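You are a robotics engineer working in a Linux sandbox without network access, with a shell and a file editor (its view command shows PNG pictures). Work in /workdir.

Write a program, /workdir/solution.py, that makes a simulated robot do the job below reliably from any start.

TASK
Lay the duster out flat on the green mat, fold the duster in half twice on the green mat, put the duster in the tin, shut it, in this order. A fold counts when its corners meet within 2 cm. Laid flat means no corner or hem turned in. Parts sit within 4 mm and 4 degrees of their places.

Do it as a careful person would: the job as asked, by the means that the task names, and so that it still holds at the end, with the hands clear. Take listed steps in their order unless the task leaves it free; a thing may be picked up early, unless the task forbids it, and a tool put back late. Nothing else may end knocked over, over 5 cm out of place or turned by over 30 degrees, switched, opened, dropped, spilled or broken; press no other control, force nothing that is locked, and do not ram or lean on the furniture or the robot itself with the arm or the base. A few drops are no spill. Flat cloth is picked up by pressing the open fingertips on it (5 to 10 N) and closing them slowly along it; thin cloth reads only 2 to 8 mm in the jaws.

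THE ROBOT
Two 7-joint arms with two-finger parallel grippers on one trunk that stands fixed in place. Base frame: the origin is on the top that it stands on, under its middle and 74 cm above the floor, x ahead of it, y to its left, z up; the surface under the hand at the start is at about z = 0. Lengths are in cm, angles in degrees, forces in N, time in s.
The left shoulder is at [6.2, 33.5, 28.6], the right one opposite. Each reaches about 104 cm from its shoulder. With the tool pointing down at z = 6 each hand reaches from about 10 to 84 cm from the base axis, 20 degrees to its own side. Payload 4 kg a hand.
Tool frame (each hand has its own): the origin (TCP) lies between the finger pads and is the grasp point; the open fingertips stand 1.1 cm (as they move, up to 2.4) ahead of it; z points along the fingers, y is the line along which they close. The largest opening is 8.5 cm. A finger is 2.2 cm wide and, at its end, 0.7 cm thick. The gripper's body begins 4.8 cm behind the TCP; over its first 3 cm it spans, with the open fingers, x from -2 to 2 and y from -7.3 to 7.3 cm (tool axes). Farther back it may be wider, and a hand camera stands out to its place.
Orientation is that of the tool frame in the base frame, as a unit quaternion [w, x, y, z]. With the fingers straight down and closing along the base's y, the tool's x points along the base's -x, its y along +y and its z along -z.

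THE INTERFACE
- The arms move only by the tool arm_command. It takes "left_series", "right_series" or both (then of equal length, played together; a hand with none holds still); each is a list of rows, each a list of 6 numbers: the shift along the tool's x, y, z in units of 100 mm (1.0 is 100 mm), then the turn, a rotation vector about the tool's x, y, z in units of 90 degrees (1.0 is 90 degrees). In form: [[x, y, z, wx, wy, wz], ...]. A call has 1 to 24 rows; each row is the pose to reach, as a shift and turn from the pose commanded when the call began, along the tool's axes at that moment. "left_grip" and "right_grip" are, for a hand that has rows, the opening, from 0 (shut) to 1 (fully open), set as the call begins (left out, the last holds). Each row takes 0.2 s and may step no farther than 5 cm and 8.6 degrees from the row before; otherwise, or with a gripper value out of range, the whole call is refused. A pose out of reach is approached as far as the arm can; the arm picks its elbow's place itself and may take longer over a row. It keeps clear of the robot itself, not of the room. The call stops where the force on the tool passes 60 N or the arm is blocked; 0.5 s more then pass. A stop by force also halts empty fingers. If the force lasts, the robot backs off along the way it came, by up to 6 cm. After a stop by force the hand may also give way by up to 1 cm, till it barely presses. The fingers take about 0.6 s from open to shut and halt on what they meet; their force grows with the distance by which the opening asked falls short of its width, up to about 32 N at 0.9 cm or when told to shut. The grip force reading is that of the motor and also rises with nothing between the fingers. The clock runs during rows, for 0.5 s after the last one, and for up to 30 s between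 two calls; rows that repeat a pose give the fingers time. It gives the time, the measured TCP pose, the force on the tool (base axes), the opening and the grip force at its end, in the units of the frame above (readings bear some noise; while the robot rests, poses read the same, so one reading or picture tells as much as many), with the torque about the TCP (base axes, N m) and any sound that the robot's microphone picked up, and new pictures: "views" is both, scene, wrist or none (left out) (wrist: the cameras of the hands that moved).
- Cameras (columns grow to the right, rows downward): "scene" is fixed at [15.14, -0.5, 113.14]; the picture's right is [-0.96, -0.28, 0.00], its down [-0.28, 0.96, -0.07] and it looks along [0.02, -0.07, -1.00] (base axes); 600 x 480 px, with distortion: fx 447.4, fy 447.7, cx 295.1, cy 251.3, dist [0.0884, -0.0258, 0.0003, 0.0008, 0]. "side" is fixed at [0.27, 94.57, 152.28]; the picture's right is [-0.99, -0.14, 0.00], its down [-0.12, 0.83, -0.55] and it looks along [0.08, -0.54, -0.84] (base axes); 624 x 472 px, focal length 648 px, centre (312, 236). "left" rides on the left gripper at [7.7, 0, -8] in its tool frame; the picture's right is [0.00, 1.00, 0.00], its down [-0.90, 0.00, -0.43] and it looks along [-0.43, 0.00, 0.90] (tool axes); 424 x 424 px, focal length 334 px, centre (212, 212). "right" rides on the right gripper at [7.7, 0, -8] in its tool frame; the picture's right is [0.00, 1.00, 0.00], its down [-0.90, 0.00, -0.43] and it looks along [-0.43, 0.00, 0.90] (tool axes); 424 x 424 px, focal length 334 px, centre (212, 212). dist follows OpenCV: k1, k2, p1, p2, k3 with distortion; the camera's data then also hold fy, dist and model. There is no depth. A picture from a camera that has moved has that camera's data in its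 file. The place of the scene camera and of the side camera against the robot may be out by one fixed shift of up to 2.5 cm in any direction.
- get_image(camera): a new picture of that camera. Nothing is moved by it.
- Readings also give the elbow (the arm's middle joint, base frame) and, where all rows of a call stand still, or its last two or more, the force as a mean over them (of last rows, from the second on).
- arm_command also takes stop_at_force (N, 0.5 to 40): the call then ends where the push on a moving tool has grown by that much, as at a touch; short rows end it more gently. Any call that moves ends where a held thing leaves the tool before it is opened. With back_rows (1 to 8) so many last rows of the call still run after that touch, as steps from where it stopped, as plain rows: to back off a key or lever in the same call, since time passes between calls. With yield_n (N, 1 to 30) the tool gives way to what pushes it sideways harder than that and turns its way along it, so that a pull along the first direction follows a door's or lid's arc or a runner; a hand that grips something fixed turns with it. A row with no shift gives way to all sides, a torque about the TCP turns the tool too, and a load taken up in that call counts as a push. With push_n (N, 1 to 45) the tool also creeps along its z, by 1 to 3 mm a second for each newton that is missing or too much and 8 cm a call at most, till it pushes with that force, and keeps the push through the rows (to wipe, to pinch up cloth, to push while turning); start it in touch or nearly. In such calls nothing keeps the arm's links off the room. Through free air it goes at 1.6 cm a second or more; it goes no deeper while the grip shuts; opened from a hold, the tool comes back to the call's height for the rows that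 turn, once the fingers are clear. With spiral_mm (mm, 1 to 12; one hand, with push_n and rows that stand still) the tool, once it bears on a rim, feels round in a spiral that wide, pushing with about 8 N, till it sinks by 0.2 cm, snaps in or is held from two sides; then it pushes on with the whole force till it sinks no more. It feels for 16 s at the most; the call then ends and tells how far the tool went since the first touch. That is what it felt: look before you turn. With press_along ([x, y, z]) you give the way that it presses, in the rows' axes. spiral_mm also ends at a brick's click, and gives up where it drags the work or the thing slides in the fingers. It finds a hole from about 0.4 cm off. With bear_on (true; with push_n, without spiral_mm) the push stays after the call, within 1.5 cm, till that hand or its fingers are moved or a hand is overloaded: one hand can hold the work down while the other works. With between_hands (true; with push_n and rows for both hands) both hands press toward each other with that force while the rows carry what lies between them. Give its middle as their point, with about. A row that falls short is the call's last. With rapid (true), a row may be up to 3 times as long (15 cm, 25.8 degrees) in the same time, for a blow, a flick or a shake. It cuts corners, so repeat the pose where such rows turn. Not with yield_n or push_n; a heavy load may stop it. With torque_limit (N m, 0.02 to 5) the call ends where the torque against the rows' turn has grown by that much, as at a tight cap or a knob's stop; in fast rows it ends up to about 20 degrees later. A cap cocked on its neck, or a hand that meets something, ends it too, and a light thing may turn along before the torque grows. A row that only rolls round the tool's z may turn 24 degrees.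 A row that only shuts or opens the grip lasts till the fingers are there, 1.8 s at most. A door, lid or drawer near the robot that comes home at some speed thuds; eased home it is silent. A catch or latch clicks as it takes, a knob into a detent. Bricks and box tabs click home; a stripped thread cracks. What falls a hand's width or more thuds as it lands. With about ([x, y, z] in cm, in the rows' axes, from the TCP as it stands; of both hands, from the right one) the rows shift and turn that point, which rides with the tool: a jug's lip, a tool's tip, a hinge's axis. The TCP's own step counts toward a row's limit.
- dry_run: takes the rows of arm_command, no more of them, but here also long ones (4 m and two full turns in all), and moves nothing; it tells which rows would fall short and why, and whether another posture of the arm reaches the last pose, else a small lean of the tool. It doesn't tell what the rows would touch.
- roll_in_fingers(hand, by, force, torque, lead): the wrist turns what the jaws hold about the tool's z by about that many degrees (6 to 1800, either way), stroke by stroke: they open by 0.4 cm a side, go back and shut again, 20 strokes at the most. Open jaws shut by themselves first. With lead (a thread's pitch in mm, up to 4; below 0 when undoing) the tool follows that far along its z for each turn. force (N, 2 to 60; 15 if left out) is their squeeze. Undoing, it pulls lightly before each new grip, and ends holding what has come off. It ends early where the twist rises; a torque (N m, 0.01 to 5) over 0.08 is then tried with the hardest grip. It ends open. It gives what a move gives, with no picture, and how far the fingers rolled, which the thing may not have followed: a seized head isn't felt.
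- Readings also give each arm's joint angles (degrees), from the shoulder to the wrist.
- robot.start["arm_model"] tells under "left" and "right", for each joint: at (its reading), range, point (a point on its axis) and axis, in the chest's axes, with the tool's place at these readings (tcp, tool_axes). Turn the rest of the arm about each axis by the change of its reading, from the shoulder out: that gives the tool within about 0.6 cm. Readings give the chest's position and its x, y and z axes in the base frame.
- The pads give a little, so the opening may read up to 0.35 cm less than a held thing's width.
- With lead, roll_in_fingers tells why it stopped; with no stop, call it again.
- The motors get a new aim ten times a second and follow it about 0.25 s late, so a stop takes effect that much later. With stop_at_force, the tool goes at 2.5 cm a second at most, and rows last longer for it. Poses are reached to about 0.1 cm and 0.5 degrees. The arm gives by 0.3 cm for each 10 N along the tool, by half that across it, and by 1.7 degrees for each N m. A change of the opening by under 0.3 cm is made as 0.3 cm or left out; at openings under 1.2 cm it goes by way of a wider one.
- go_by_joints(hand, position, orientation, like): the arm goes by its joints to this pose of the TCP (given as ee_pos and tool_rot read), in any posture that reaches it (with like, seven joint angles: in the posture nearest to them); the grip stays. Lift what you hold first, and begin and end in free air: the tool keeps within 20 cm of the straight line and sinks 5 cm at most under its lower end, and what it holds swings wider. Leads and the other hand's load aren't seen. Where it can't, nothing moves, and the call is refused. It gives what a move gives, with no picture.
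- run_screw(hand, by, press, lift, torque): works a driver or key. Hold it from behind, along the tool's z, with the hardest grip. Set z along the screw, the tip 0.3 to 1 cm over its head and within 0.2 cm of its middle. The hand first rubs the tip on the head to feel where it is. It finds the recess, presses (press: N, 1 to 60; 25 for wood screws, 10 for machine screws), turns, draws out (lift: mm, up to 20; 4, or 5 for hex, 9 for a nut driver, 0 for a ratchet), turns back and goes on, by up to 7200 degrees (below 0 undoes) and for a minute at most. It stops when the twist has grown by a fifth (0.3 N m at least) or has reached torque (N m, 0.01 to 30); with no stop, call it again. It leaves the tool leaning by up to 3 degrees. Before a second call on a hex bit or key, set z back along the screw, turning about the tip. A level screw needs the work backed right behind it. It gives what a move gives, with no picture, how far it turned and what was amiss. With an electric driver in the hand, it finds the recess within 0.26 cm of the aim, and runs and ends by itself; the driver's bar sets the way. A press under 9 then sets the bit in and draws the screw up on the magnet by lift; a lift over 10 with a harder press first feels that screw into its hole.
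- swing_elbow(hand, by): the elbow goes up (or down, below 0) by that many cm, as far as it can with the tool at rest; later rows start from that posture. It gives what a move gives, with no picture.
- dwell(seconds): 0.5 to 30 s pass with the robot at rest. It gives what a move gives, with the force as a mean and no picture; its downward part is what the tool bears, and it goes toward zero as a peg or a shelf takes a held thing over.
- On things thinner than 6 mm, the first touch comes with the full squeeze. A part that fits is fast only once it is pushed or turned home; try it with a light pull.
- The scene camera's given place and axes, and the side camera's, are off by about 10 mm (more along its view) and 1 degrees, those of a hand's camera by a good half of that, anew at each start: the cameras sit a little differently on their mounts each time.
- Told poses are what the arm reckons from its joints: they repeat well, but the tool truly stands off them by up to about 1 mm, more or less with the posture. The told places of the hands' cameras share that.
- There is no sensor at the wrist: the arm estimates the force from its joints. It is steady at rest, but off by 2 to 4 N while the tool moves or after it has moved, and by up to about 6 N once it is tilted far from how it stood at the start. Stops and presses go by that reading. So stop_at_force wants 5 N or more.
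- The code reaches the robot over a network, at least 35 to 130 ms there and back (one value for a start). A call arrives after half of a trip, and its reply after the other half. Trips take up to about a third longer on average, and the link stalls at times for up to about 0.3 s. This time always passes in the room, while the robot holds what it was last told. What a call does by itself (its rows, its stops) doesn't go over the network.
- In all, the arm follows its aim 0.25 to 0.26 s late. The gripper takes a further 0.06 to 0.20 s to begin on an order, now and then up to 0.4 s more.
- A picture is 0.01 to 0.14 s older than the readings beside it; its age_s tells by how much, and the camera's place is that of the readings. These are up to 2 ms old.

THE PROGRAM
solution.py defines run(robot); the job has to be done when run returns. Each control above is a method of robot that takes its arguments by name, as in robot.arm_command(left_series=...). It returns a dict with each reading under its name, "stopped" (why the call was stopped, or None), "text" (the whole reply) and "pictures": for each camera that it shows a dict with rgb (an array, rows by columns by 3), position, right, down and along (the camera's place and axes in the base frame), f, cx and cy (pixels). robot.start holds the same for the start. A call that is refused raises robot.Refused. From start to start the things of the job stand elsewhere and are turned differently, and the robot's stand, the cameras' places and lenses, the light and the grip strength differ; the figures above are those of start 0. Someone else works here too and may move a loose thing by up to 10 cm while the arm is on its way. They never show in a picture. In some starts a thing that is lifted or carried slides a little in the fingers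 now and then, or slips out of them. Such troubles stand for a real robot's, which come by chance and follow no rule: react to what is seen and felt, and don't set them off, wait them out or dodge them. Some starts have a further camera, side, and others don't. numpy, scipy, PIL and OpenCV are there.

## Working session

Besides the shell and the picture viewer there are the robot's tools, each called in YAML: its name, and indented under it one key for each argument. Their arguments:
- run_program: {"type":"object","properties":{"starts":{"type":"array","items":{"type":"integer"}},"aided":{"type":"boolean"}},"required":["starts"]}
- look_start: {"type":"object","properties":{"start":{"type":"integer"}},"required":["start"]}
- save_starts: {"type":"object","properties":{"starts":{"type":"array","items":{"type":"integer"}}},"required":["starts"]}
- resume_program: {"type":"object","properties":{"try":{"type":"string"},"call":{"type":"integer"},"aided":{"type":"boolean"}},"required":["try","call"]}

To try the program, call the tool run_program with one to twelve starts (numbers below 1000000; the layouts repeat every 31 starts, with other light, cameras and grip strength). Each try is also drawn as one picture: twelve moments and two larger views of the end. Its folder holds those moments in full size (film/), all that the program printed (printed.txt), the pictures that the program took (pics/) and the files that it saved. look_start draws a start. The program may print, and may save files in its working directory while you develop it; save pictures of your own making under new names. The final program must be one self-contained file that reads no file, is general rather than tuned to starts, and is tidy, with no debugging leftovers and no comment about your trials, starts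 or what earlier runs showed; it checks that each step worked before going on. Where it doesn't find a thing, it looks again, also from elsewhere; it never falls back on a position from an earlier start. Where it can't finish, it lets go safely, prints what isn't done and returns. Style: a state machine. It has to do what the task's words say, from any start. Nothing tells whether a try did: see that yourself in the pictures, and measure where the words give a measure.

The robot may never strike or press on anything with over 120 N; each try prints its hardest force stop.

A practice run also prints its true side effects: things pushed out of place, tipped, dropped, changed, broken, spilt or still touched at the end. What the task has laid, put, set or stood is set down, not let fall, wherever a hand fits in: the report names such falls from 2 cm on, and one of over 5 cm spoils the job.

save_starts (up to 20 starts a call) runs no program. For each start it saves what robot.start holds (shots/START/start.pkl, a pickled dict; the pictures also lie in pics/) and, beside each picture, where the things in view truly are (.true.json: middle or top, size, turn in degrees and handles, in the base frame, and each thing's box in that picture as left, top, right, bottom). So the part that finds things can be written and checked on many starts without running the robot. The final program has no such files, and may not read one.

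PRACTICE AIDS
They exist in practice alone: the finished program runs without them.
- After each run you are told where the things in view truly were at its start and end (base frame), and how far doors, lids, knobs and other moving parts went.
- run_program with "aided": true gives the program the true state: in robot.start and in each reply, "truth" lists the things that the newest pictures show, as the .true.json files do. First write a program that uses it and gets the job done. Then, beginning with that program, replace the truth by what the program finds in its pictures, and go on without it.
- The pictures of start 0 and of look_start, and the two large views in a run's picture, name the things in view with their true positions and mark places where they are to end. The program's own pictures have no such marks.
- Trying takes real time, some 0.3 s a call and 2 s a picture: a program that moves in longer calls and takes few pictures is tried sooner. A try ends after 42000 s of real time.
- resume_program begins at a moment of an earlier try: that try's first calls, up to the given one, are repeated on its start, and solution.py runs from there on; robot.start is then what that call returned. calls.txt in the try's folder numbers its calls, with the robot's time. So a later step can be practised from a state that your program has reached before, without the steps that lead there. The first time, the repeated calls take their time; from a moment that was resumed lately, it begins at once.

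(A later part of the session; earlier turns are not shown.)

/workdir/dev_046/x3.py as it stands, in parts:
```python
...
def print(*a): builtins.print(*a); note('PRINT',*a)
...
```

View /workdir/m1.png

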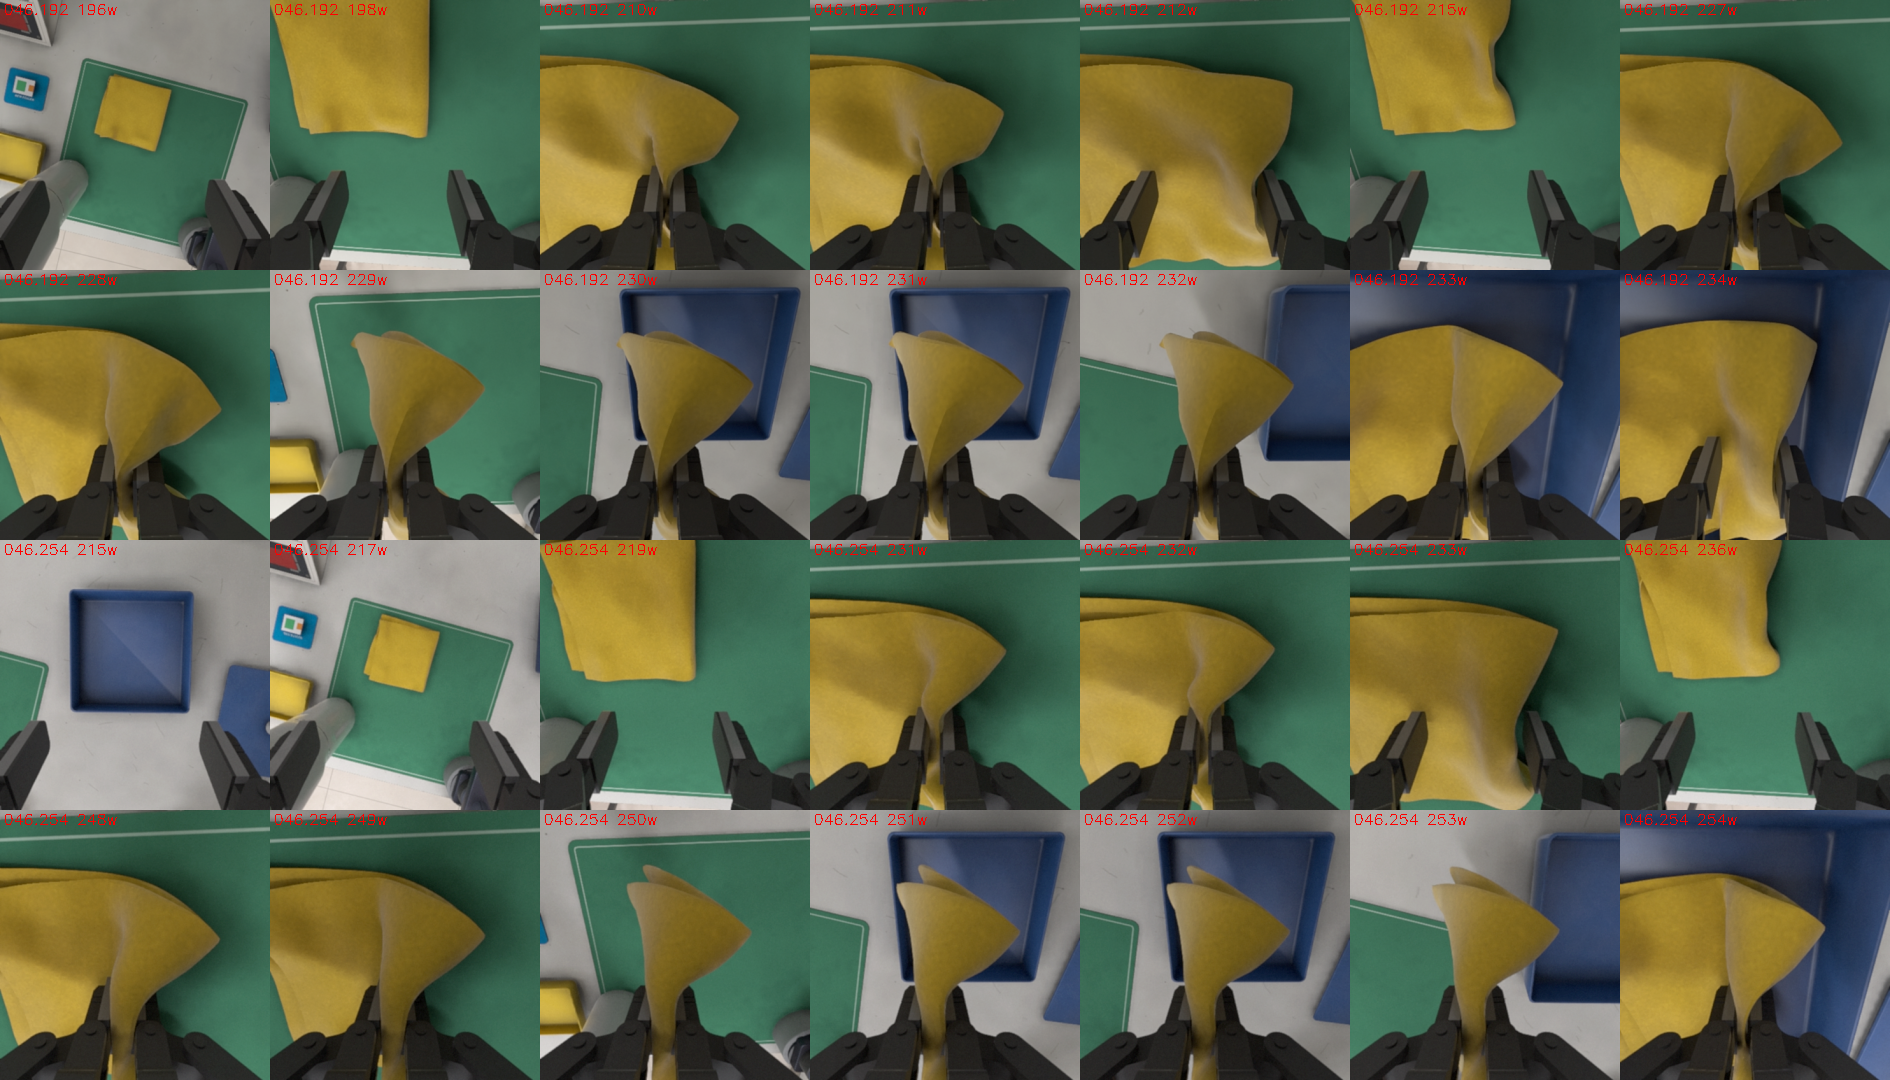

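View /workdir/m.png

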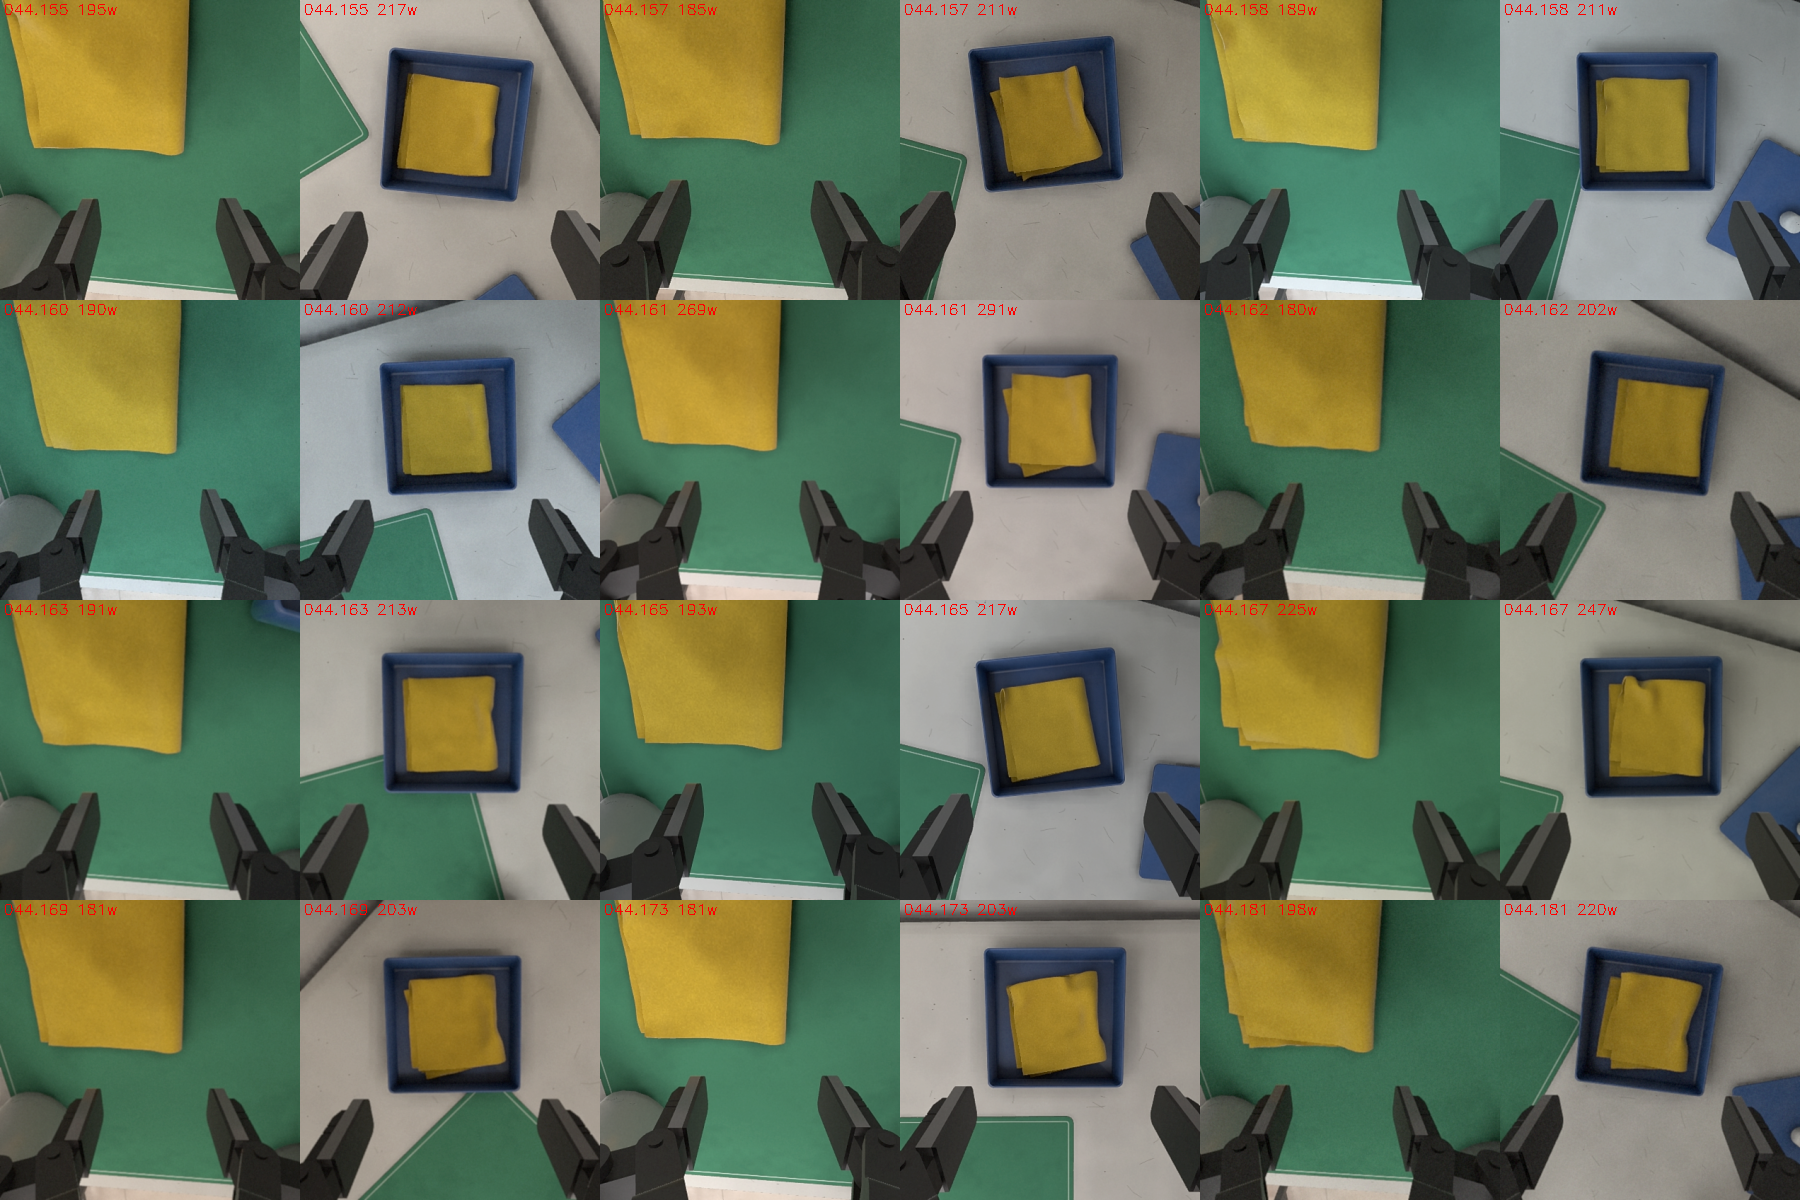

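```bash
cd /workdir && cat > t35.py <<'EOF'
# corner offsets through the stow
import sys,glob,re,ast,numpy as np
np.set_printoptions(precision=1,suppress=True,floatmode='fixed',sign=' ',linewidth=200)
for run in sys.argv[1:]:
    st=None; order=None; pend=False; last=None; print(run)
    for l in open(f'runs/{run}/log.txt'):
        if l.startswith('STATE'): st=l.split()[1]; pend=True
        m=re.match(r'(\d+) \w+ t=',l)
        if m: n=int(m[1])
        if l.startswith('    r ['): p=np.array(ast.literal_eval(l[6:l.index(']')+1])); w=l.split(' w ')[1].split()[0]
        if l.startswith('    T'):
            T=np.array(ast.literal_eval(l[6:l.index(' top')]))
            if pend and st=='fold_twice':
                near=np.argsort(T[:,1])[:2]; far=np.argsort(T[:,1])[2:]
                order=[far[np.argmin(T[far,2])],far[np.argmax(T[far,2])],near[np.argmax(T[near,2])],near[np.argmin(T[near,2])]]; pend=False
            if st in('stow','check_tin') and order and (last is None or abs(T-last).max()>.15):
                last=T; P=T[order]; print(' ',n,'w',w,'z%.0f'%p[2],'D%.1f'%np.linalg.norm(P[:,None]-P,axis=-1).max(),P[0]-p,'|',*(P[1:]-P[0]))
EOF
python3 t35.py 044_start{157,161,169,173,163,160,158,165} 046_start{192,254}
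```

```text
044_start157
  183 w 8.51 z38 D1.2 [ -1.4   8.2 -37.4] | [ 0.0 -0.5  0.2] [-0.1  0.4  0.9] [-0.5 -0.7  0.8]
  197 w 0.55 z3 D0.9 [-6.4  9.6 -2.4] | [ 0.0 -0.3  0.2] [-0.1  0.5  0.7] [-0.4 -0.2  0.8]
  199 w 0.33 z21 D4.3 [ -7.2  -0.5 -12.3] | [-1.4  1.3  2.0] [ 0.0  4.1  1.2] [-0.5  3.3  2.3]
  200 w 0.33 z21 D4.4 [ -6.1  -4.1 -12.3] | [-2.0  0.8  2.0] [-1.5  4.1  0.8] [-1.7  3.2  2.0]
  201 w 0.33 z21 D4.6 [ -6.1  -4.0 -12.4] | [-2.0  0.7  2.1] [-1.5  4.2  1.0] [-1.7  3.3  2.1]
  202 w 0.33 z21 D3.8 [ -6.4  -3.5 -12.4] | [-1.7  0.3  2.0] [-1.2  3.5  1.0] [-1.4  2.6  2.1]
  203 w 0.33 z21 D4.2 [ -6.2  -3.7 -12.3] | [-1.9  0.6  2.0] [-1.4  3.9  0.9] [-1.6  3.0  2.1]
  204 w 0.33 z21 D4.4 [ -6.3  -3.7 -12.4] | [-1.9  0.5  2.0] [-1.4  4.0  1.0] [-1.6  3.0  2.1]
  206 w 0.33 z17 D4.0 [ -6.4  -3.2 -12.4] | [-1.8  0.4  2.1] [-1.3  3.6  1.0] [-1.5  2.7  2.1]
  207 w 0.33 z4 D2.7 [-10.2   4.4  -3.0] | [-0.1 -1.2  0.9] [ 0.4  1.4  0.2] [ 0.4  0.5  0.2]
  208 w 2.74 z4 D2.6 [-10.7   5.8  -3.3] | [-0.1 -1.2  0.8] [ 0.5  1.3  0.3] [ 0.5  0.5  0.3]
044_start161
  267 w 8.53 z38 D2.3 [ -0.5   6.6 -37.4] | [-1.3  1.1  0.3] [-0.9  2.1  0.4] [-0.9  1.3  0.8]
  281 w 0.43 z3 D2.5 [-5.7  7.9 -2.4] | [-1.4  1.2  0.1] [-1.0  2.3  0.1] [-1.1  1.5  0.5]
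  283 w 0.4 z21 D4.1 [ -6.5   0.1 -11.5] | [-2.7  1.5  1.5] [-1.0  3.2 -0.2] [-0.8  3.9  1.0]
  284 w 0.4 z21 D4.2 [ -6.0  -2.2 -11.6] | [-3.1  0.7  1.5] [-1.9  2.8 -0.3] [-2.0  3.5  1.0]
  285 w 0.4 z21 D4.0 [ -6.0  -2.3 -11.5] | [-3.1  0.9  1.5] [-1.9  2.7 -0.4] [-2.0  3.4  0.9]
  286 w 0.32 z17 D3.5 [ -6.5  -1.4 -11.5] | [-3.0  0.6  1.7] [-1.5  1.9 -0.4] [-1.8  2.4  1.0]
  287 w 0.32 z4 D3.4 [-8.2  5.5 -2.7] | [-2.0 -1.3  0.0] [-0.4  1.7  0.0] [-0.3  1.5  0.2]
  291 w 8.53 z27 D3.3 [ -2.6   4.3 -25.9] | [-2.0 -1.2  0.1] [-0.4  1.7  0.1] [-0.2  1.4  0.3]
044_start169
  179 w 8.53 z38 D1.4 [ -2.4  10.0 -37.5] | [ 0.0 -0.4  0.2] [ 0.1  0.7  1.1] [-0.3 -0.1  1.1]
  193 w 0.48 z3 D1.4 [-6.5  8.9 -2.6] | [-0.1 -0.1  0.1] [ 0.0  0.8  1.2] [-0.2  0.3  1.1]
  195 w 0.41 z21 D3.0 [ -6.6   0.3 -12.5] | [-1.8 -0.1  2.1] [-0.3  2.2  0.8] [-0.9  1.7  1.7]
  196 w 0.41 z21 D3.2 [ -4.7   4.4 -12.7] | [-1.5  1.0  1.9] [ 1.3  1.6  0.5] [ 0.7  2.0  1.7]
  197 w 0.41 z21 D3.0 [ -4.7   4.3 -12.7] | [-1.4  1.1  1.9] [ 1.2  1.5  0.5] [ 0.5  1.8  1.6]
  198 w 0.41 z17 D3.5 [ -4.5   4.8 -12.6] | [-1.5  0.8  1.8] [ 1.6  1.6  0.5] [ 1.2  2.1  1.7]
  199 w 0.41 z4 D3.1 [ 0.0 10.6 -3.2] | [-1.3  0.0  0.4] [ 1.7  0.3  0.9] [ 0.7  0.0  0.9]
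  200 w 2.8 z4 D2.9 [ 0.8 11.2 -3.4] | [-1.2  0.1  0.4] [ 1.7  0.3  0.9] [ 0.7  0.0  0.9]
044_start173
  179 w 8.52 z38 D1.7 [ -6.7  11.9 -37.7] | [ 0.0 -0.3  0.2] [ 0.4  0.6  0.6] [ 0.4 -0.3  1.6]
  193 w 0.48 z3 D1.5 [-6.9  9.3 -2.4] | [ 0.0 -0.1  0.2] [ 0.3  0.5  0.4] [ 0.3  0.2  1.5]
  195 w 0.48 z21 D6.0 [ -7.3  -0.9 -12.6] | [-1.0  2.0  2.1] [-0.7  3.4  1.9] [-0.6  5.1  3.1]
  196 w 0.48 z21 D5.3 [ -7.5  -1.1 -12.3] | [-1.0  1.7  2.1] [-0.6  3.3  1.8] [-0.7  4.5  2.8]
  197 w 0.48 z21 D5.5 [ -7.4  -1.4 -12.5] | [-1.1  1.7  2.1] [-0.7  3.3  1.8] [-0.8  4.6  2.9]
  198 w 0.48 z17 D5.4 [ -7.3  -0.1 -12.6] | [-1.1  0.6  2.3] [-0.5  3.4  2.2] [-0.8  4.2  3.3]
  199 w 0.48 z4 D2.5 [-7.4  8.1 -3.3] | [-1.4 -2.1  0.1] [-0.7 -1.0  0.3] [-0.8 -0.9  1.2]
  200 w 2.88 z4 D2.5 [-7.4  9.6 -3.7] | [-1.4 -2.1  0.1] [-0.7 -1.0  0.3] [-0.8 -1.0  1.3]
  203 w 8.48 z27 D2.5 [ -2.5   5.9 -26.4] | [-1.4 -2.1  0.1] [-0.7 -1.1  0.3] [-0.8 -1.2  1.3]
044_start163
  189 w 8.52 z38 D1.4 [ -5.4  11.7 -37.5] | [ 0.1 -0.5  0.3] [ 0.3  0.1  0.2] [ 0.5 -0.4  1.2]
  203 w 0.36 z3 D1.1 [-7.1  9.5 -2.6] | [ 0.2 -0.2  0.2] [ 0.3  0.5  0.2] [ 0.4  0.0  1.0]
  205 w 0.36 z21 D6.2 [ -6.4  -2.2 -14.5] | [-0.4  2.5  1.6] [-0.5  3.7  1.8] [-0.6  5.2  3.3]
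  206 w 0.36 z21 D6.4 [ -6.8  -1.1 -14.4] | [ 0.1  2.5  1.6] [ 0.4  3.8  1.7] [ 0.7  5.5  3.1]
  207 w 0.36 z21 D6.6 [ -6.8  -1.6 -14.4] | [ 0.1  2.7  1.6] [ 0.3  4.1  1.7] [ 0.6  5.8  3.1]
  208 w 0.36 z17 D7.0 [ -6.6  -1.0 -14.6] | [ 0.2  3.2  1.7] [ 0.4  4.5  2.0] [ 0.6  6.0  3.6]
  209 w 0.36 z4 D1.4 [-4.4 11.1 -3.1] | [-0.1 -0.5  0.2] [ 0.0 -0.6  0.4] [ 0.0 -1.0  1.0]
044_start160
  188 w 8.53 z38 D0.4 [ -5.3  11.9 -37.7] | [ 0.0 -0.3  0.2] [-0.1  0.0  0.3] [-0.1  0.0  0.3]
  202 w 1.05 z3 D0.7 [-6.8  9.9 -2.6] | [ 0.1  0.2  0.1] [ 0.0  0.6  0.3] [ 0.0  0.6  0.3]
  204 w 1.05 z21 D2.2 [ -6.2   0.7 -14.2] | [-0.3  1.6  0.6] [-0.1  2.0  0.8] [-0.1  2.0  0.8]
  205 w 1.05 z21 D2.5 [ -6.2   0.6 -14.2] | [ 0.3  2.1  0.4] [ 0.4  2.4  0.6] [ 0.4  2.4  0.6]
  206 w 1.05 z21 D2.1 [ -6.0   1.4 -14.2] | [ 0.1  1.6  0.4] [ 0.3  2.0  0.7] [ 0.3  2.0  0.7]
  207 w 1.05 z17 D2.0 [ -5.8   2.1 -14.3] | [ 0.0  1.5  0.6] [ 0.3  1.8  0.8] [ 0.3  1.8  0.8]
  208 w 1.05 z4 D0.4 [-4.3 11.3 -3.4] | [-0.1  0.0  0.1] [ 0.2  0.1  0.3] [ 0.2  0.1  0.3]
  209 w 3.43 z4 D0.5 [-4.1 12.7 -3.7] | [-0.1  0.1  0.1] [ 0.2  0.1  0.4] [ 0.2  0.1  0.4]
044_start158
  187 w 8.51 z38 D1.3 [ -8.2  11.8 -37.5] | [-0.1 -0.3  0.2] [ 0.6  0.3  1.0] [ 0.5 -0.9  0.6]
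  201 w 1.15 z3 D1.2 [-6.9 10.2 -2.6] | [-0.1 -0.2  0.2] [ 0.5  0.3  0.8] [ 0.3 -0.9  0.7]
  202 w 0.97 z3 D1.3 [-6.9 10.1 -2.9] | [ 0.1  0.4  0.1] [ 0.6  0.9  0.7] [ 0.4 -0.3  0.6]
  203 w 0.97 z21 D3.7 [ -5.8   1.0 -14.5] | [ 0.1  2.0  0.7] [ 0.5  2.6  0.9] [-0.4  2.5  2.7]
  204 w 0.97 z21 D3.8 [ -5.5  -1.4 -14.5] | [-0.6  2.1  0.6] [-0.4  2.8  0.9] [-1.3  2.4  2.6]
  205 w 0.97 z21 D3.6 [ -5.5  -0.8 -14.6] | [-0.6  1.9  0.7] [-0.4  2.5  1.0] [-1.3  2.0  2.7]
  206 w 0.97 z17 D3.5 [ -5.7   0.1 -14.5] | [-0.7  1.6  0.8] [-0.4  2.2  1.0] [-1.3  1.7  2.8]
  207 w 0.92 z4 D1.5 [-9.7  7.9 -3.4] | [-0.3 -0.2  0.1] [ 0.8  0.5  0.9] [ 0.6 -1.0  0.6]
044_start165
  191 w 8.51 z38 D1.1 [ -7.9  11.8 -37.4] | [ 0.2 -0.3  0.1] [ 0.4  0.4  0.7] [ 0.1 -0.4  1.0]
  205 w 1.13 z3 D0.9 [-6.9  9.9 -2.2] | [ 0.2  0.1  0.1] [ 0.4  0.7  0.5] [ 0.0  0.0  0.8]
  206 w 1.03 z3 D1.3 [-7.0  9.8 -2.7] | [ 0.3  0.5  0.1] [ 0.5  1.1  0.6] [ 0.2  0.4  0.9]
  207 w 1.03 z21 D3.3 [ -7.0   1.4 -13.8] | [ 0.0  1.5  0.6] [ 0.7  2.3  0.9] [-0.2  2.2  2.4]
  208 w 0.81 z21 D3.4 [ -6.6  -2.6 -13.9] | [-0.5  2.0  0.4] [-0.1  3.0  0.7] [-1.1  2.3  2.2]
  209 w 0.81 z21 D3.0 [ -6.9  -2.0 -13.8] | [-0.3  1.5  0.3] [ 0.0  2.5  0.6] [-0.9  1.8  2.2]
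  210 w 0.81 z17 D3.0 [ -7.2  -1.5 -13.8] | [-0.3  1.5  0.4] [ 0.1  2.5  0.8] [-0.8  1.7  2.3]
  211 w 0.76 z4 D1.3 [-11.0   6.0  -3.0] | [ 0.1  0.1  0.2] [ 0.8  0.6  0.7] [ 0.7 -0.7  0.8]
046_start192
  196 w 8.51 z38 D2.0 [ -1.7   6.5 -37.6] | [ 0.0  0.7  1.0] [ 0.2  1.9  0.7] [-0.2  0.4  1.6]
  210 w 0.41 z3 D2.1 [-6.7  8.2 -2.6] | [ 0.0  0.6  1.1] [ 0.1  1.6  1.3] [-0.1 -0.1  1.9]
  212 w 5.77 z3 D1.8 [-6.7  8.2 -3.1] | [-0.1  0.5  0.9] [ 0.0  1.5  1.0] [-0.4 -0.1  1.6]
  227 w 0.7 z3 D2.2 [-6.8  6.4 -2.6] | [-0.1  0.6  0.4] [ 0.1  1.6  0.5] [-0.4 -0.5  1.1]
  228 w 0.67 z3 D2.0 [-6.8  6.4 -3.0] | [-0.1  0.6  0.4] [ 0.1  1.6  0.4] [-0.5 -0.2  1.1]
  229 w 0.67 z21 D5.4 [ -6.1  -1.8 -11.2] | [-1.7  3.5  2.3] [-0.4  3.5  0.7] [-0.4  4.7  2.6]
  230 w 0.67 z21 D5.3 [ -5.6  -2.7 -11.5] | [-2.3  3.0  2.4] [-1.0  3.3  0.9] [-1.3  4.3  2.8]
  231 w 0.67 z21 D5.5 [ -5.4  -3.2 -11.3] | [-2.4  3.5  2.2] [-1.2  3.5  0.7] [-1.5  4.6  2.6]
  232 w 0.67 z17 D5.7 [ -5.1  -3.7 -11.1] | [-2.7  3.3  2.0] [-1.4  3.7  0.5] [-1.8  4.9  2.4]
  233 w 0.67 z4 D3.3 [-8.9  5.4 -3.2] | [-0.5 -3.3  0.2] [ 0.4 -0.8  0.6] [ 0.3 -2.1  0.5]
  234 w 3.07 z4 D3.4 [-8.8  6.4 -3.6] | [-0.7 -3.3  0.2] [ 0.3 -0.8  0.6] [ 0.2 -2.2  0.5]
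046_start254
  217 w 8.53 z38 D1.8 [ -1.3   8.2 -37.4] | [-0.3 -0.4  0.0] [-0.1  0.3  0.2] [-1.1 -1.2  0.2]
  231 w 0.68 z3 D1.5 [-6.4  9.6 -2.3] | [-0.2 -0.3  0.0] [-0.2  0.1  0.3] [-0.8 -1.2  0.2]
  236 w 6.04 z14 D2.2 [ -1.0  11.7 -13.0] | [-0.3 -0.3  0.0] [-0.3 -0.2  0.2] [-1.0 -1.9  0.2]
  248 w 0.81 z3 D2.0 [-6.4  8.6 -2.3] | [-0.2 -0.4  0.0] [-0.2 -0.3  0.2] [-0.8 -1.8  0.1]
  250 w 0.84 z21 D4.4 [ -5.8  -0.7 -12.3] | [-1.0  0.9  1.8] [-0.9  2.0  1.8] [-1.3  1.9  3.7]
  251 w 0.84 z21 D4.3 [ -5.3  -2.6 -12.3] | [-1.1  0.1  1.7] [-1.4  1.5  1.8] [-1.8  1.2  3.7]
  252 w 0.84 z21 D4.3 [ -5.4  -2.4 -12.2] | [-1.2  0.6  1.7] [-1.4  1.9  1.8] [-1.8  1.6  3.6]
  253 w 0.81 z17 D4.8 [ -5.4  -2.4 -12.3] | [-1.4  1.3  1.8] [-1.6  2.8  2.0] [-2.0  2.4  3.7]
  254 w 0.43 z4 D2.8 [-8.2  5.6 -2.8] | [-0.5 -1.6 -0.4] [-0.5 -1.5 -0.2] [-0.5 -2.8 -0.1]
```

```bash
cd /workdir && grep -l "scoop" dev/*.py dev_0*/tin.py; for d in dev_03[7-9] dev_04*; do echo $d $(grep -c scoop $d/tin.py); done; cat dev/st7.py | head -50; for r in 038 039 040 041 042; do python3 t19.py $r 2>/dev/null | cut -c1-200; done
```

```text
dev/fold.py
dev/hands.py
dev/sc1.py
dev/sc2.py
dev/st4.py
dev/st5.py
dev/tri.py
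dev/two.py
dev/x3.py
dev_037 0
dev_038 0
dev_039 0
dev_040 0
dev_041 0
dev_043 0
dev_044 0
dev_045 0
dev_046 0

STARTS=[int(s) for s in '125 126 128 129 135 139 140 141 143 144 145 146'.split()]
def idx(): return STARTS.index(startno()) if startno() in STARTS else startno()%12
LIMIT.update(t=900,real=3700)
_begin=begin
def begin(robot):
    global AT_PACKET,AT_CREASE,RAISE_ASIDE,RAISE_PATH,LOWER_PATH
    AT_PACKET=AT_PACKET._replace(opening=[5.2,6.2][idx()%2])
    v=idx()%3
    if v==1:
        AT_CREASE=AT_CREASE._replace(depth=.8,opening=3.2); RAISE_ASIDE=1.3
        RAISE_PATH=((2.3,1.4,2.5,.3),(2.8,1.7,4.1,.65),(3.5,2.2,5.5,1)); LOWER_PATH=((2.8,1.8,4.4,1),(2.3,1.4,2.6,1))
    if v==2:
        RAISE_ASIDE=.3
        RAISE_PATH=((2.8,.6,2.5,.3),(3.2,1.2,4.3,.65),(3.7,1.8,6.,1)); LOWER_PATH=((3.2,1.2,4.6,1),(2.7,.6,2.6,1))
    return _begin(robot)
_take_packet=take_packet
def take_packet(hands,outline,packet):
    note('>> S%d'%(idx()%2)); return _take_packet(hands,outline,packet)
watch(None,'straighten_strip',True)
_p2=Arms.play
def play2(self,rows,*a,**k):
    if LIMIT.get('look')==2 and VIEWS and not a and 'views' not in k and list(rows)==['right'] and rows['right'][-1][2]<8 and 'push_n' not in k: k['views']='wrist'
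    return _p2(self,rows,*a,**k)
Arms.play=play2
def looking(name,level):
    f=getattr(Job,name)
    def g(self):
        LIMIT['look']=level; note('>> V aside',RAISE_ASIDE,'layers',AT_CREASE.opening)
        try: return f(self)
        finally: LIMIT['look']=0
    setattr(Job,name,g)
looking('fold_twice',2); looking('stow',1)
_so=Job.start_over
def start_over(self):
    print('START OVER')
    if self.arms.reading['time']>450: raise Enough
    return _so(self)
Job.start_over=start_over
if os.environ.get('V')=='2':
    def run(robot):
        job=begin(robot); job.find_things(); job.make_room(); job.scene.duster=np.array([24,15.]); job.fold_twice(); job.scene.duster=np.array([24,22.])
        job.robot._r.poly=Rect((24.7,22),0,14.2).corners(); job.put_back(); job.stow()
0    S1          f1 [ 0.1 -0.3][-0.4  0.7] | fol 4.3 [-1.0 -0.1][ 3.2 -0.5][-0.2  0.7] z0.5 | tin 2.3 [-0.9 -0.1][ 0.5  1.7][-0.7 -0.1] at[-6.8  5.0]
3    S0          f1 [-0.1 -0.5][-0.2 -0.3] | fol 1.6 [ 0.9 -1.2][-0.1  0.0][-0.3 -0.2] z0.9 | tin 1.5 [ 0.5 -1.3][ 0.6  0.2][-0.2 -0.0] at[-6.8  6.2] | tin 1.6 [ 0.3 -1.3][ 0.5  0.2][-0.2 -0.0] at[-6.
6                f1 [ 0.3 -0.1][-0.1  0.3] | f1 [-0.2  0.0][-0.1  0.2]
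7    S0          f1 [ 0.0  0.1][ 0.0  0.1] | fol 1.6 [ 0.6 -1.3][-0.4 -0.8][-0.1  0.1] z0.8 | tin 2.5 [-0.8 -2.4][ 0.1 -1.4][-0.3 -0.3] at[-7.8  6.6]
8    S0          f1 [ 0.2  0.0][ 0.5 -0.2] | fol 2.5 [-0.9 -1.1][ 1.5 -0.4][ 0.3 -0.1] z0.9 | tin 2.7 [-1.4 -2.1][ 0.1 -1.4][-0.4 -0.3] at[-6.5  7.5]
9                f1 [ 0.2 -0.7][ 0.0  0.0] | f1 [ 0.0  0.0][-0.1 -0.6]
10   S2          f1 [ 0.2  0.2][ 0.2 -0.3] | fol 2.0 [-0.1 -1.5][-0.4 -1.4][ 0.0 -0.3] z1.3 | tin 1.6 [ 0.0 -0.9][-0.0 -0.4][ 0.0  0.4] at[-5.7  4.7]
12   S0          f1 [ 0.0 -0.4][ 0.1 -0.2] | fol 1.9 [ 0.3 -1.8][-0.3 -1.4][-0.1 -0.2] z0.4 | tin 2.7 [-0.2 -2.6][ 0.0 -1.4][-0.0 -0.1] at[-7.1  5.9]
13               f1 [ 0.1  0.4][ 0.6 -0.2] | f1 [ 0.0  0.6][ 0.6 -0.2]
14   S1          f1 [ 0.1  0.0][ 0.0  0.0] | fol 1.3 [-0.3 -1.2][-1.0 -0.1][-0.2  0.0] z0.5 | tin 1.2 [-0.3 -1.0][-0.2  0.2][-0.3  0.1] at[-6.7  6.7]
18   S2          f1 [ 0.2 -0.3][ 0.0 -0.1] | fol 3.4 [ 0.9 -0.1][ 0.6  1.8][-0.2 -0.3] z2.8 | tin 4.3 [-0.7  4.3][-1.7  3.1][-0.9  1.4] at[-3.0  1.5] | tin 4.3 [-0.7  4.3][-1.7  3.1][-0.9  1.4] at[-3.
26               f1 [ 0.0  0.1][ 0.1 -0.4] | f1 [ 0.5  0.1][ 0.0 -0.6]
0   10.0/0.21 S0 f1 [ 0.1  0.0][-0.3  0.8] | fol 2.4 [-1.3  1.6][-0.3  2.4][-0.5  0.6] z0.6 | tin 2.5 [-1.4  1.3][-0.2  2.5][-0.6  0.8] at[-5.8  4.0]
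3   10.0/0.25 S2 f1 [ 0.2 -0.4][-0.1 -0.4] | fol 2.5 [-0.6  0.2][ 0.8  1.7][-0.2 -0.6] z0.2 | tin 7.4 [-4.1  4.6][-2.7  6.9][-2.9  3.9] at[-0.9 -2.1]
6   10.0/0.25 S0 f1 [ 0.1 -0.1][-1.0  0.2] | fol 2.3 [-0.5  1.5][ 0.6  2.2][ 0.0  0.2] z0.4 | tin 1.6 [-1.6 -0.2][-0.7  1.1][-0.7 -0.3] at[-7.3  5.0]
7   9.0/0.21 S2  f1 [ 0.2 -0.2][-0.1 -0.1] | fol 2.5 [-0.8  0.7][ 0.6  2.1][-0.2 -0.3] z0.2 | tin 3.8 [-1.5  2.1][-0.2  3.8][-0.1  0.9] at[-4.3  1.1]
8   9.0/0.25 S0  f1 [ 0.0  0.6][ 0.3 -0.3] | fol 2.1 [-0.8  0.6][ 0.5  1.4][ 0.1 -0.6] z0.7 | tin 3.4 [-3.3 -0.9][-1.5  0.3][-2.0 -1.5] at[-4.5  5.3]
9   9.0/0.25 S2  f1 [ 0.4 -0.4][ 0.0  0.0] | fol 2.4 [-0.3  0.3][ 1.0  1.8][-0.1 -0.3] z0.2 | tin 7.1 [-5.4  4.6][-4.3  5.6][-4.6  4.1] at[-0.3 -3.0]
10  9.0/0.21 S0  f1 [ 0.2  0.1][ 0.1 -0.2] | fol 2.7 [-0.1  0.9][ 0.9  2.2][ 0.1 -0.4] z0.5 | tin 3.2 [-0.3  1.0][ 0.7  2.3][-0.5 -0.7] at[-8.1  4.0]
12  10.0/0.25 S0 f1 [ 0.1 -0.2][ 0.3 -0.3] | fol 2.3 [-0.6  0.2][ 0.8  1.7][ 0.0 -0.5] z0.2 | tin 2.5 [-0.5  0.5][ 0.7  1.9][-0.2 -0.5] at[-6.7  4.8]
13  10.0/0.21 S2 f1 [ 0.0 -0.4][ 0.2 -0.5] | fol 2.6 [-0.8 -0.2][ 0.7  1.9][ 0.1 -0.5] z0.2
14  9.0/0.25 S2  f1 [ 0.2 -0.3][-0.1 -0.3] | fol 2.8 [-0.7  0.9][ 0.9  2.2][-0.1 -0.4] z0.4 | tin 4.3 [-1.7  2.7][ 0.1  4.3][-0.1  1.4] at[-3.8  2.1]
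18  10.0/0.25 S2 f1 [ 0.2 -0.1][-0.1 -0.2] | fol 2.4 [-0.4  0.9][ 0.7  1.9][-0.1 -0.4] z0.8 | tin 4.3 [-1.0  2.9][ 0.0  4.3][ 0.3  1.4] at[-3.9  1.9]
26  9.0/0.25 S0  f1 [ 0.5  2.0][ 0.1  0.3] | fol 3.9 [ 2.0  3.4][ 2.3  0.7][ 0.1  0.3] z0.2 | tin 4.6 [ 2.2  3.7][ 3.1  3.3][ 0.1  0.6] at[-8.3  3.7]
125 10.0/0.5 S0  f1 [ 0.7  1.5][ 0.2  0.0] | fol 3.0 [ 0.8  2.6][ 1.7  2.5][ 0.4  0.0] z1.0 | tin 17.0 [-0.1 -1.1][ 3.9  4.5][ 15.4   5.9] at[-7.4  8.0]
126 10.0/0.5 S1  f1 [ 3.1 -1.0][ 0.1  1.5] | fol 2.4 [ 0.2  0.9][ 2.1  1.1][ 0.0  1.2] z0.2 | tin 2.5 [-1.5 -2.0][-0.4 -1.9][-1.5  0.3] at[-6.1  7.5]
128 10.0/0.5 S0  f1 [-1.2  0.9][ 0.2  1.1] | fol 1.8 [ 1.5 -0.1][ 1.1  0.2][ 0.1  0.9] z0.8 | tin 2.6 [ 0.6 -1.3][ 0.4 -1.1][ 0.2  1.3] at[-6.9  6.7] | tin 2.6 [ 0.6 -1.3][ 0.4 -1.1][ 0.2  1.3] at[-6.
129 10.0/0.5 S1  f1 [ 0.4 -0.3][-0.5 -0.2] | fol 2.2 [-1.0 -0.5][ 0.6  0.9][-0.3 -0.6] z0.4 | tin 2.4 [-0.9 -0.3][ 0.9  1.2][-0.3 -0.5] at[-6.6  4.9]
135 10.0/0.5 S0  f1 [ 0.0  0.0][-0.1 -0.2] | fol 2.2 [-0.7 -0.9][ 0.9  0.5][-0.2 -0.6] z0.7 | tin 2.6 [-1.1 -0.8][ 0.7  1.0][-0.5  0.3] at[-7.1  6.1]
139              
140 10.0/0.5 S0  f1 [-0.6  1.0][ 0.4  0.7] | fol 2.9 [ 2.5  1.1][ 1.6  1.1][ 0.0  0.7] z0.9 | tin 2.4 [ 1.5  0.2][ 1.8  1.5][-0.1  1.3] at[-5.0  4.4]
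141 10.0/0.5 S1  f1 [ 0.3  0.0][ 0.1 -0.2] | fol 2.1 [-0.6 -0.9][ 1.0  0.4][-0.1 -0.6] z0.5 | tin 3.2 [-1.3 -2.8][ 0.6 -1.1][-0.9 -1.8] at[-6.6  7.5] | tin 3.2 [-1.3 -2.8][ 0.6 -1.1][-0.9 -1.8] at[-6.
143 10.0/0.5 S0  f1 [ 0.1  0.2][-0.1 -0.4] | fol 2.7 [-1.1 -0.7][ 1.0  0.9][-0.3 -0.8] z0.8 | tin 3.0 [-1.0 -2.1][ 1.2 -0.1][-0.4 -0.8] at[-6.5  7.0] | tin 3.0 [-1.0 -2.1][ 1.2 -0.1][-0.4 -0.8] at[-6.
144 10.0/0.5 S1  f1 [ 0.2  0.0][ 0.0 -0.1] | fol 3.1 [-1.9 -1.4][ 0.5  0.6][-0.1 -0.5] z0.3 | tin 3.0 [-1.8 -1.6][ 0.4  0.4][-0.3 -0.3] at[-6.5  6.1] | tin 3.0 [-1.8 -1.6][ 0.4  0.4][-0.3 -0.3] at[-6.
145 10.0/0.5 S0  f1 [ 0.0  0.0][ 0.1 -0.2] | fol 2.5 [-1.3 -0.4][ 0.7  1.0][-0.2 -0.6] z0.6
146 10.0/0.5 S1  f1 [ 0.2  0.1][ 0.4  0.6] | fol 2.0 [-0.7 -0.1][ 0.8  1.0][ 0.1  0.1] z0.8 | tin 2.3 [-0.9 -0.7][ 1.0  0.6][-0.3  0.0] at[-5.7  7.7] | tin 2.3 [-0.9 -0.7][ 1.0  0.6][-0.3  0.1] at[-5.
1                
2                
4                
5                
11               
17               
19               
21               
128              
143              
144              
146              
125 0.9/3.6      f1 [-0.3  1.3][-0.6 -1.7]
126 1.3/3.2 S1   f1 [ 0.2 -0.3][-0.2 -0.3] | fol 1.6 [-0.6 -0.4][ 0.4  0.8][ 0.0 -0.6] z0.3 | tin 3.2 [-1.0  1.9][-0.2  3.2][-0.6  1.4] at[-6.0  1.5]
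128 0.3/3.6 S0   f1 [ 0.1 -0.4][ 0.0 -0.5] | fol 2.5 [-1.4  0.0][ 0.1  1.7][-0.2 -0.8] z0.4 | tin 3.9 [-2.0 -1.0][-1.0  0.7][-2.2 -3.0] at[-6.3  5.3]
129 0.9/3.6 S1   f1 [ 0.3 -0.1][ 0.1 -0.3] | fol 2.2 [ 0.2  1.0][ 0.4  1.9][ 0.1 -0.3] z0.2 | tin 2.5 [ 0.0  1.0][ 0.5  2.2][-0.1 -0.2] at[-7.5  4.2] | tin 2.5 [ 0.0  1.0][ 0.5  2.2][-0.1 -0.2] at[-7.
135 1.3/3.2 S0   f1 [ 0.0  0.3][ 0.3 -0.4] | fol 2.4 [-0.2  0.2][ 0.8  1.5][-0.1 -0.7] z0.3 | tin 2.5 [-0.4  0.8][ 0.5  2.2][-0.2 -0.1] at[-6.7  4.5]
139 0.3/3.6      f1 [ 0.6 -0.3][-0.5  1.1]
140 0.9/3.6 S0   f1 [ 0.4 -0.4][-0.2 -0.6] | fol 3.1 [-0.1  0.8][ 0.5  2.2][-0.2 -0.8] z0.2 | tin 5.1 [-1.5 -2.4][-1.1 -1.0][-2.3 -4.5] at[-6.6  7.3]
141 1.3/3.2 S1   f1 [ 0.1 -0.1][ 0.0 -0.3] | fol 1.8 [-0.4  0.5][ 0.6  1.3][-0.1 -0.4] z0.4 | tin 3.0 [-0.4  0.9][ 0.9  2.4][-0.3 -0.4] at[-6.6  5.3]
143 0.3/3.6 S0   f1 [ 0.3 -0.2][-0.2 -0.1] | fol 1.7 [-1.0  0.7][-0.6  1.4][-0.1 -0.2] z0.8 | tin 2.3 [-0.6  0.6][-0.1  1.9][-0.4 -0.4] at[-6.7  5.4]
144 0.9/3.6 S1   f1 [ 0.2 -0.2][ 0.0 -0.2] | fol 2.3 [ 0.0  1.2][ 0.4  2.0][ 0.1 -0.3] z0.2 | tin 2.2 [-0.0  1.2][ 0.1  2.0][-0.3 -0.3] at[-7.3  4.8] | tin 2.2 [-0.0  1.2][ 0.1  2.0][-0.3 -0.3] at[-7.
145 1.3/3.2 S0   f1 [ 0.1 -0.2][-0.1 -0.4] | fol 2.2 [-0.5  0.0][ 0.6  1.3][-0.1 -0.7] z1.2 | tin 1.9 [-1.1 -0.4][-0.2  1.2][-0.3 -0.5] at[-7.4  5.1]
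146 0.3/3.6 S1   f1 [ 0.1 -0.2][-0.1  0.3] | fol 1.2 [-0.4  0.1][ 0.1  0.9][-0.1 -0.1] z1.0
```

```bash
cd /workdir && grep -n -A14 "def take_packet" dev/st4.py dev/st5.py dev/st6.py | cut -c1-220; grep -n "AT_PACKET *=" dev_03[7-9]/hands.py dev_04*/hands.py dev/st[4-9].py | cut -c1-150; python3 t28.py 038 039 040 041 042 2>&1 | cut -c4-150
```

```text
dev/st4.py:6:def take_packet(hands,outline,packet):
dev/st4.py-7-    global AT_PACKET,SCOOP_BACK,SCOOP_IN
dev/st4.py-8-    k=idx()%3; note('>> S%d'%k)
dev/st4.py-9-    if k<2:
dev/st4.py-10-        w=[5.2,6.2][k]; AT_PACKET=AT_PACKET._replace(opening=w,depth=w/2-.9); return _take_packet(hands,outline,packet)
dev/st4.py-11-    keep=SCOOP_BACK,SCOOP_IN; SCOOP_BACK,SCOOP_IN=1.6,.33
dev/st4.py-12-    try: hands.scoop(outline,outline.rim_toward(packet.centre,packet.yaw)+.3*unit(packet.yaw-90),packet.yaw+180,[6.0,7.0][idx()//3%2])
dev/st4.py-13-    finally: SCOOP_BACK,SCOOP_IN=keep
dev/st4.py-14-    note('== pinch -> scooped'); return SCOOP_DEPTH
dev/st4.py-15-_p2=Arms.play
dev/st4.py-16-def play2(self,rows,*a,**k):
dev/st4.py-17-    if LIMIT.get('look') and VIEWS and not a and 'views' not in k and list(rows)==['right'] and rows['right'][-1][2]<8 and 'push_n' not in k and LIMIT['look']>1: k['views']='wrist'
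dev/st4.py-18-    return _p2(self,rows,*a,**k)
dev/st4.py-19-Arms.play=play2
dev/st4.py-20-def looking(name):
--
dev/st5.py:10:def take_packet(hands,outline,packet):
dev/st5.py-11-    global RAISE_PATH,AT_CREASE
dev/st5.py-12-    k=idx()%2*2; note('>> S%d'%k)
dev/st5.py-13-    if k<2: return _take_packet(hands,outline,packet)
dev/st5.py-14-    keep=RAISE_PATH,AT_CREASE; RAISE_PATH=((2.2, 2.6, 2.5, 8), (2.9, 2.8, 4.5, 17), (3.8, 3.3, 6.5, 23)); AT_CREASE=AT_CREASE._replace(layers=.45)
dev/st5.py-15-    try: hands.scoop(outline,packet.facing(packet.yaw+180),8.)
dev/st5.py-16-    finally: RAISE_PATH,AT_CREASE=keep
dev/st5.py-17-    note('== pinch -> scooped',hands.arms.width('right')); return SCOOP_DEPTH
dev/st5.py-18-watch(None,'straighten_strip',True)
dev/st5.py-19-_p2=Arms.play
dev/st5.py-20-def play2(self,rows,*a,**k):
dev/st5.py-21-    if LIMIT.get('look') and VIEWS and not a and 'views' not in k and list(rows)==['right'] and rows['right'][-1][2]<8 and 'push_n' not in k and LIMIT['look']>1: k['views']='wrist'
dev/st5.py-22-    return _p2(self,rows,*a,**k)
dev/st5.py-23-Arms.play=play2
dev/st5.py-24-def looking(name):
--
dev/st6.py:10:def take_packet(hands,outline,packet):
dev/st6.py-11-    note('>> S%d'%(idx()%2)); return _take_packet(hands,outline,packet)
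dev/st6.py-12-watch(None,'straighten_strip',True)
dev/st6.py-13-def looking(name):
dev/st6.py-14-    f=getattr(Job,name)
dev/st6.py-15-    def g(self):
dev/st6.py-16-        LIMIT['look']=1; note('>> V aside',FLIP_ASIDE,'layers',DRAPE_SKEW)
dev/st6.py-17-        try: return f(self)
dev/st6.py-18-        finally: LIMIT['look']=0
dev/st6.py-19-    setattr(Job,name,g)
dev/st6.py-20-looking('fold_twice'); looking('stow')
dev/st6.py-21-_so=Job.start_over
dev/st6.py-22-def start_over(self):
dev/st6.py-23-    print('START OVER'); return _so(self)
dev/st6.py-24-Job.start_over=start_over
dev_037/hands.py:13:AT_PACKET = Pinch(2.2, 6.2, 10.0, 90, 0.0, 0.36)
dev_038/hands.py:13:AT_PACKET = Pinch(1.7, 5.2, 10.0, 90, 0.0, 0.4)
dev_039/hands.py:13:AT_PACKET = Pinch(1.7, 5.2, 10.0, 90, 0.0, 0.6)
dev_040/hands.py:13:AT_PACKET = Pinch(1.7, 5.2, 10.0, 90, 0.0, 0.6)
dev_041/hands.py:13:AT_PACKET = Pinch(1.7, 5.2, 10.0, 90, 0.0, 0.6)
dev_043/hands.py:13:AT_PACKET = Pinch(1.7, 5.2, 10.0, 90, 0.0, 0.6)
dev_044/hands.py:13:AT_PACKET = Pinch(1.7, 5.7, 10.0, 90, 0.0, 0.6)
dev_045/hands.py:14:AT_PACKET = Pinch(1.7, 5.7, 10.0, 90, 0.0, 0.6)
dev_046/hands.py:14:AT_PACKET = Pinch(1.7, 5.7, 15.0, 90, 0.0, 0.6)
dev/st4.py:10:        w=[5.2,6.2][k]; AT_PACKET=AT_PACKET._replace(opening=w,depth=w/2-.9); return _take_packet(hands,outline,packet)
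dev/st6.py:8:    AT_PACKET=AT_PACKET._replace(opening=[5.2,6.2][idx()%2]); return _begin(robot)
dev/st7.py:8:    AT_PACKET=AT_PACKET._replace(opening=[5.2,6.2][idx()%2])
dev/st9.py:8:    AT_PACKET=AT_PACKET._replace(push=[10.,15.][idx()//2%2])
_start0 194 top 2.8 6.20 10.00 90.03 6.36(-4,11,z2.3) 5.68(-9,11,z2.4) 4.28(-10,12,z2.6) 2.84(-11,10,z2.7) 1.6(-7,13,z2.7) 1.0(-5,6,z2.8) 1.0(-5,6,
_start3 190 top 1.9 5.20 10.00 87.04 5.28(-1,9,z2.5) 4.6(-6,9,z2.6) 2.88(-7,10,z2.7) 1.36(-7,10,z2.8) 1.04(-3,2,z2.8) 1.04(-3,2,z2.8)
_start7 191 top 2.8 5.20 10.00 89.23 5.26(1,10,z2.5) 4.52(-7,13,z2.6) 2.92(-5,12,z2.7) 1.52(-3,12,z2.7) 1.05(-1,5,z2.8) 1.05(-1,5,z2.8)
_start8 239 top 2.0 5.20 10.00 88.40 5.29(-2,9,z2.5) 4.57(-8,11,z2.6) 3.02(-10,11,z2.7) 1.44(-8,11,z2.8) 1.08(-5,4,z2.9) 1.08(-5,4,z2.9)
_start10 201 top 2.5 3.60 7.50 179.21 
ceback (most recent call last):
ile "/workdir/t28.py", line 14, in <module>
 if l.startswith('== pinch'): print(d[5:],n,'top',top,l.split(']')[-2].strip(),' '.join(seq[:1]+seq[2::2]+seq[-1:])); seq=[]
                                                      ~~~~~~~~~~~~^^^^
exError: list index out of range
```

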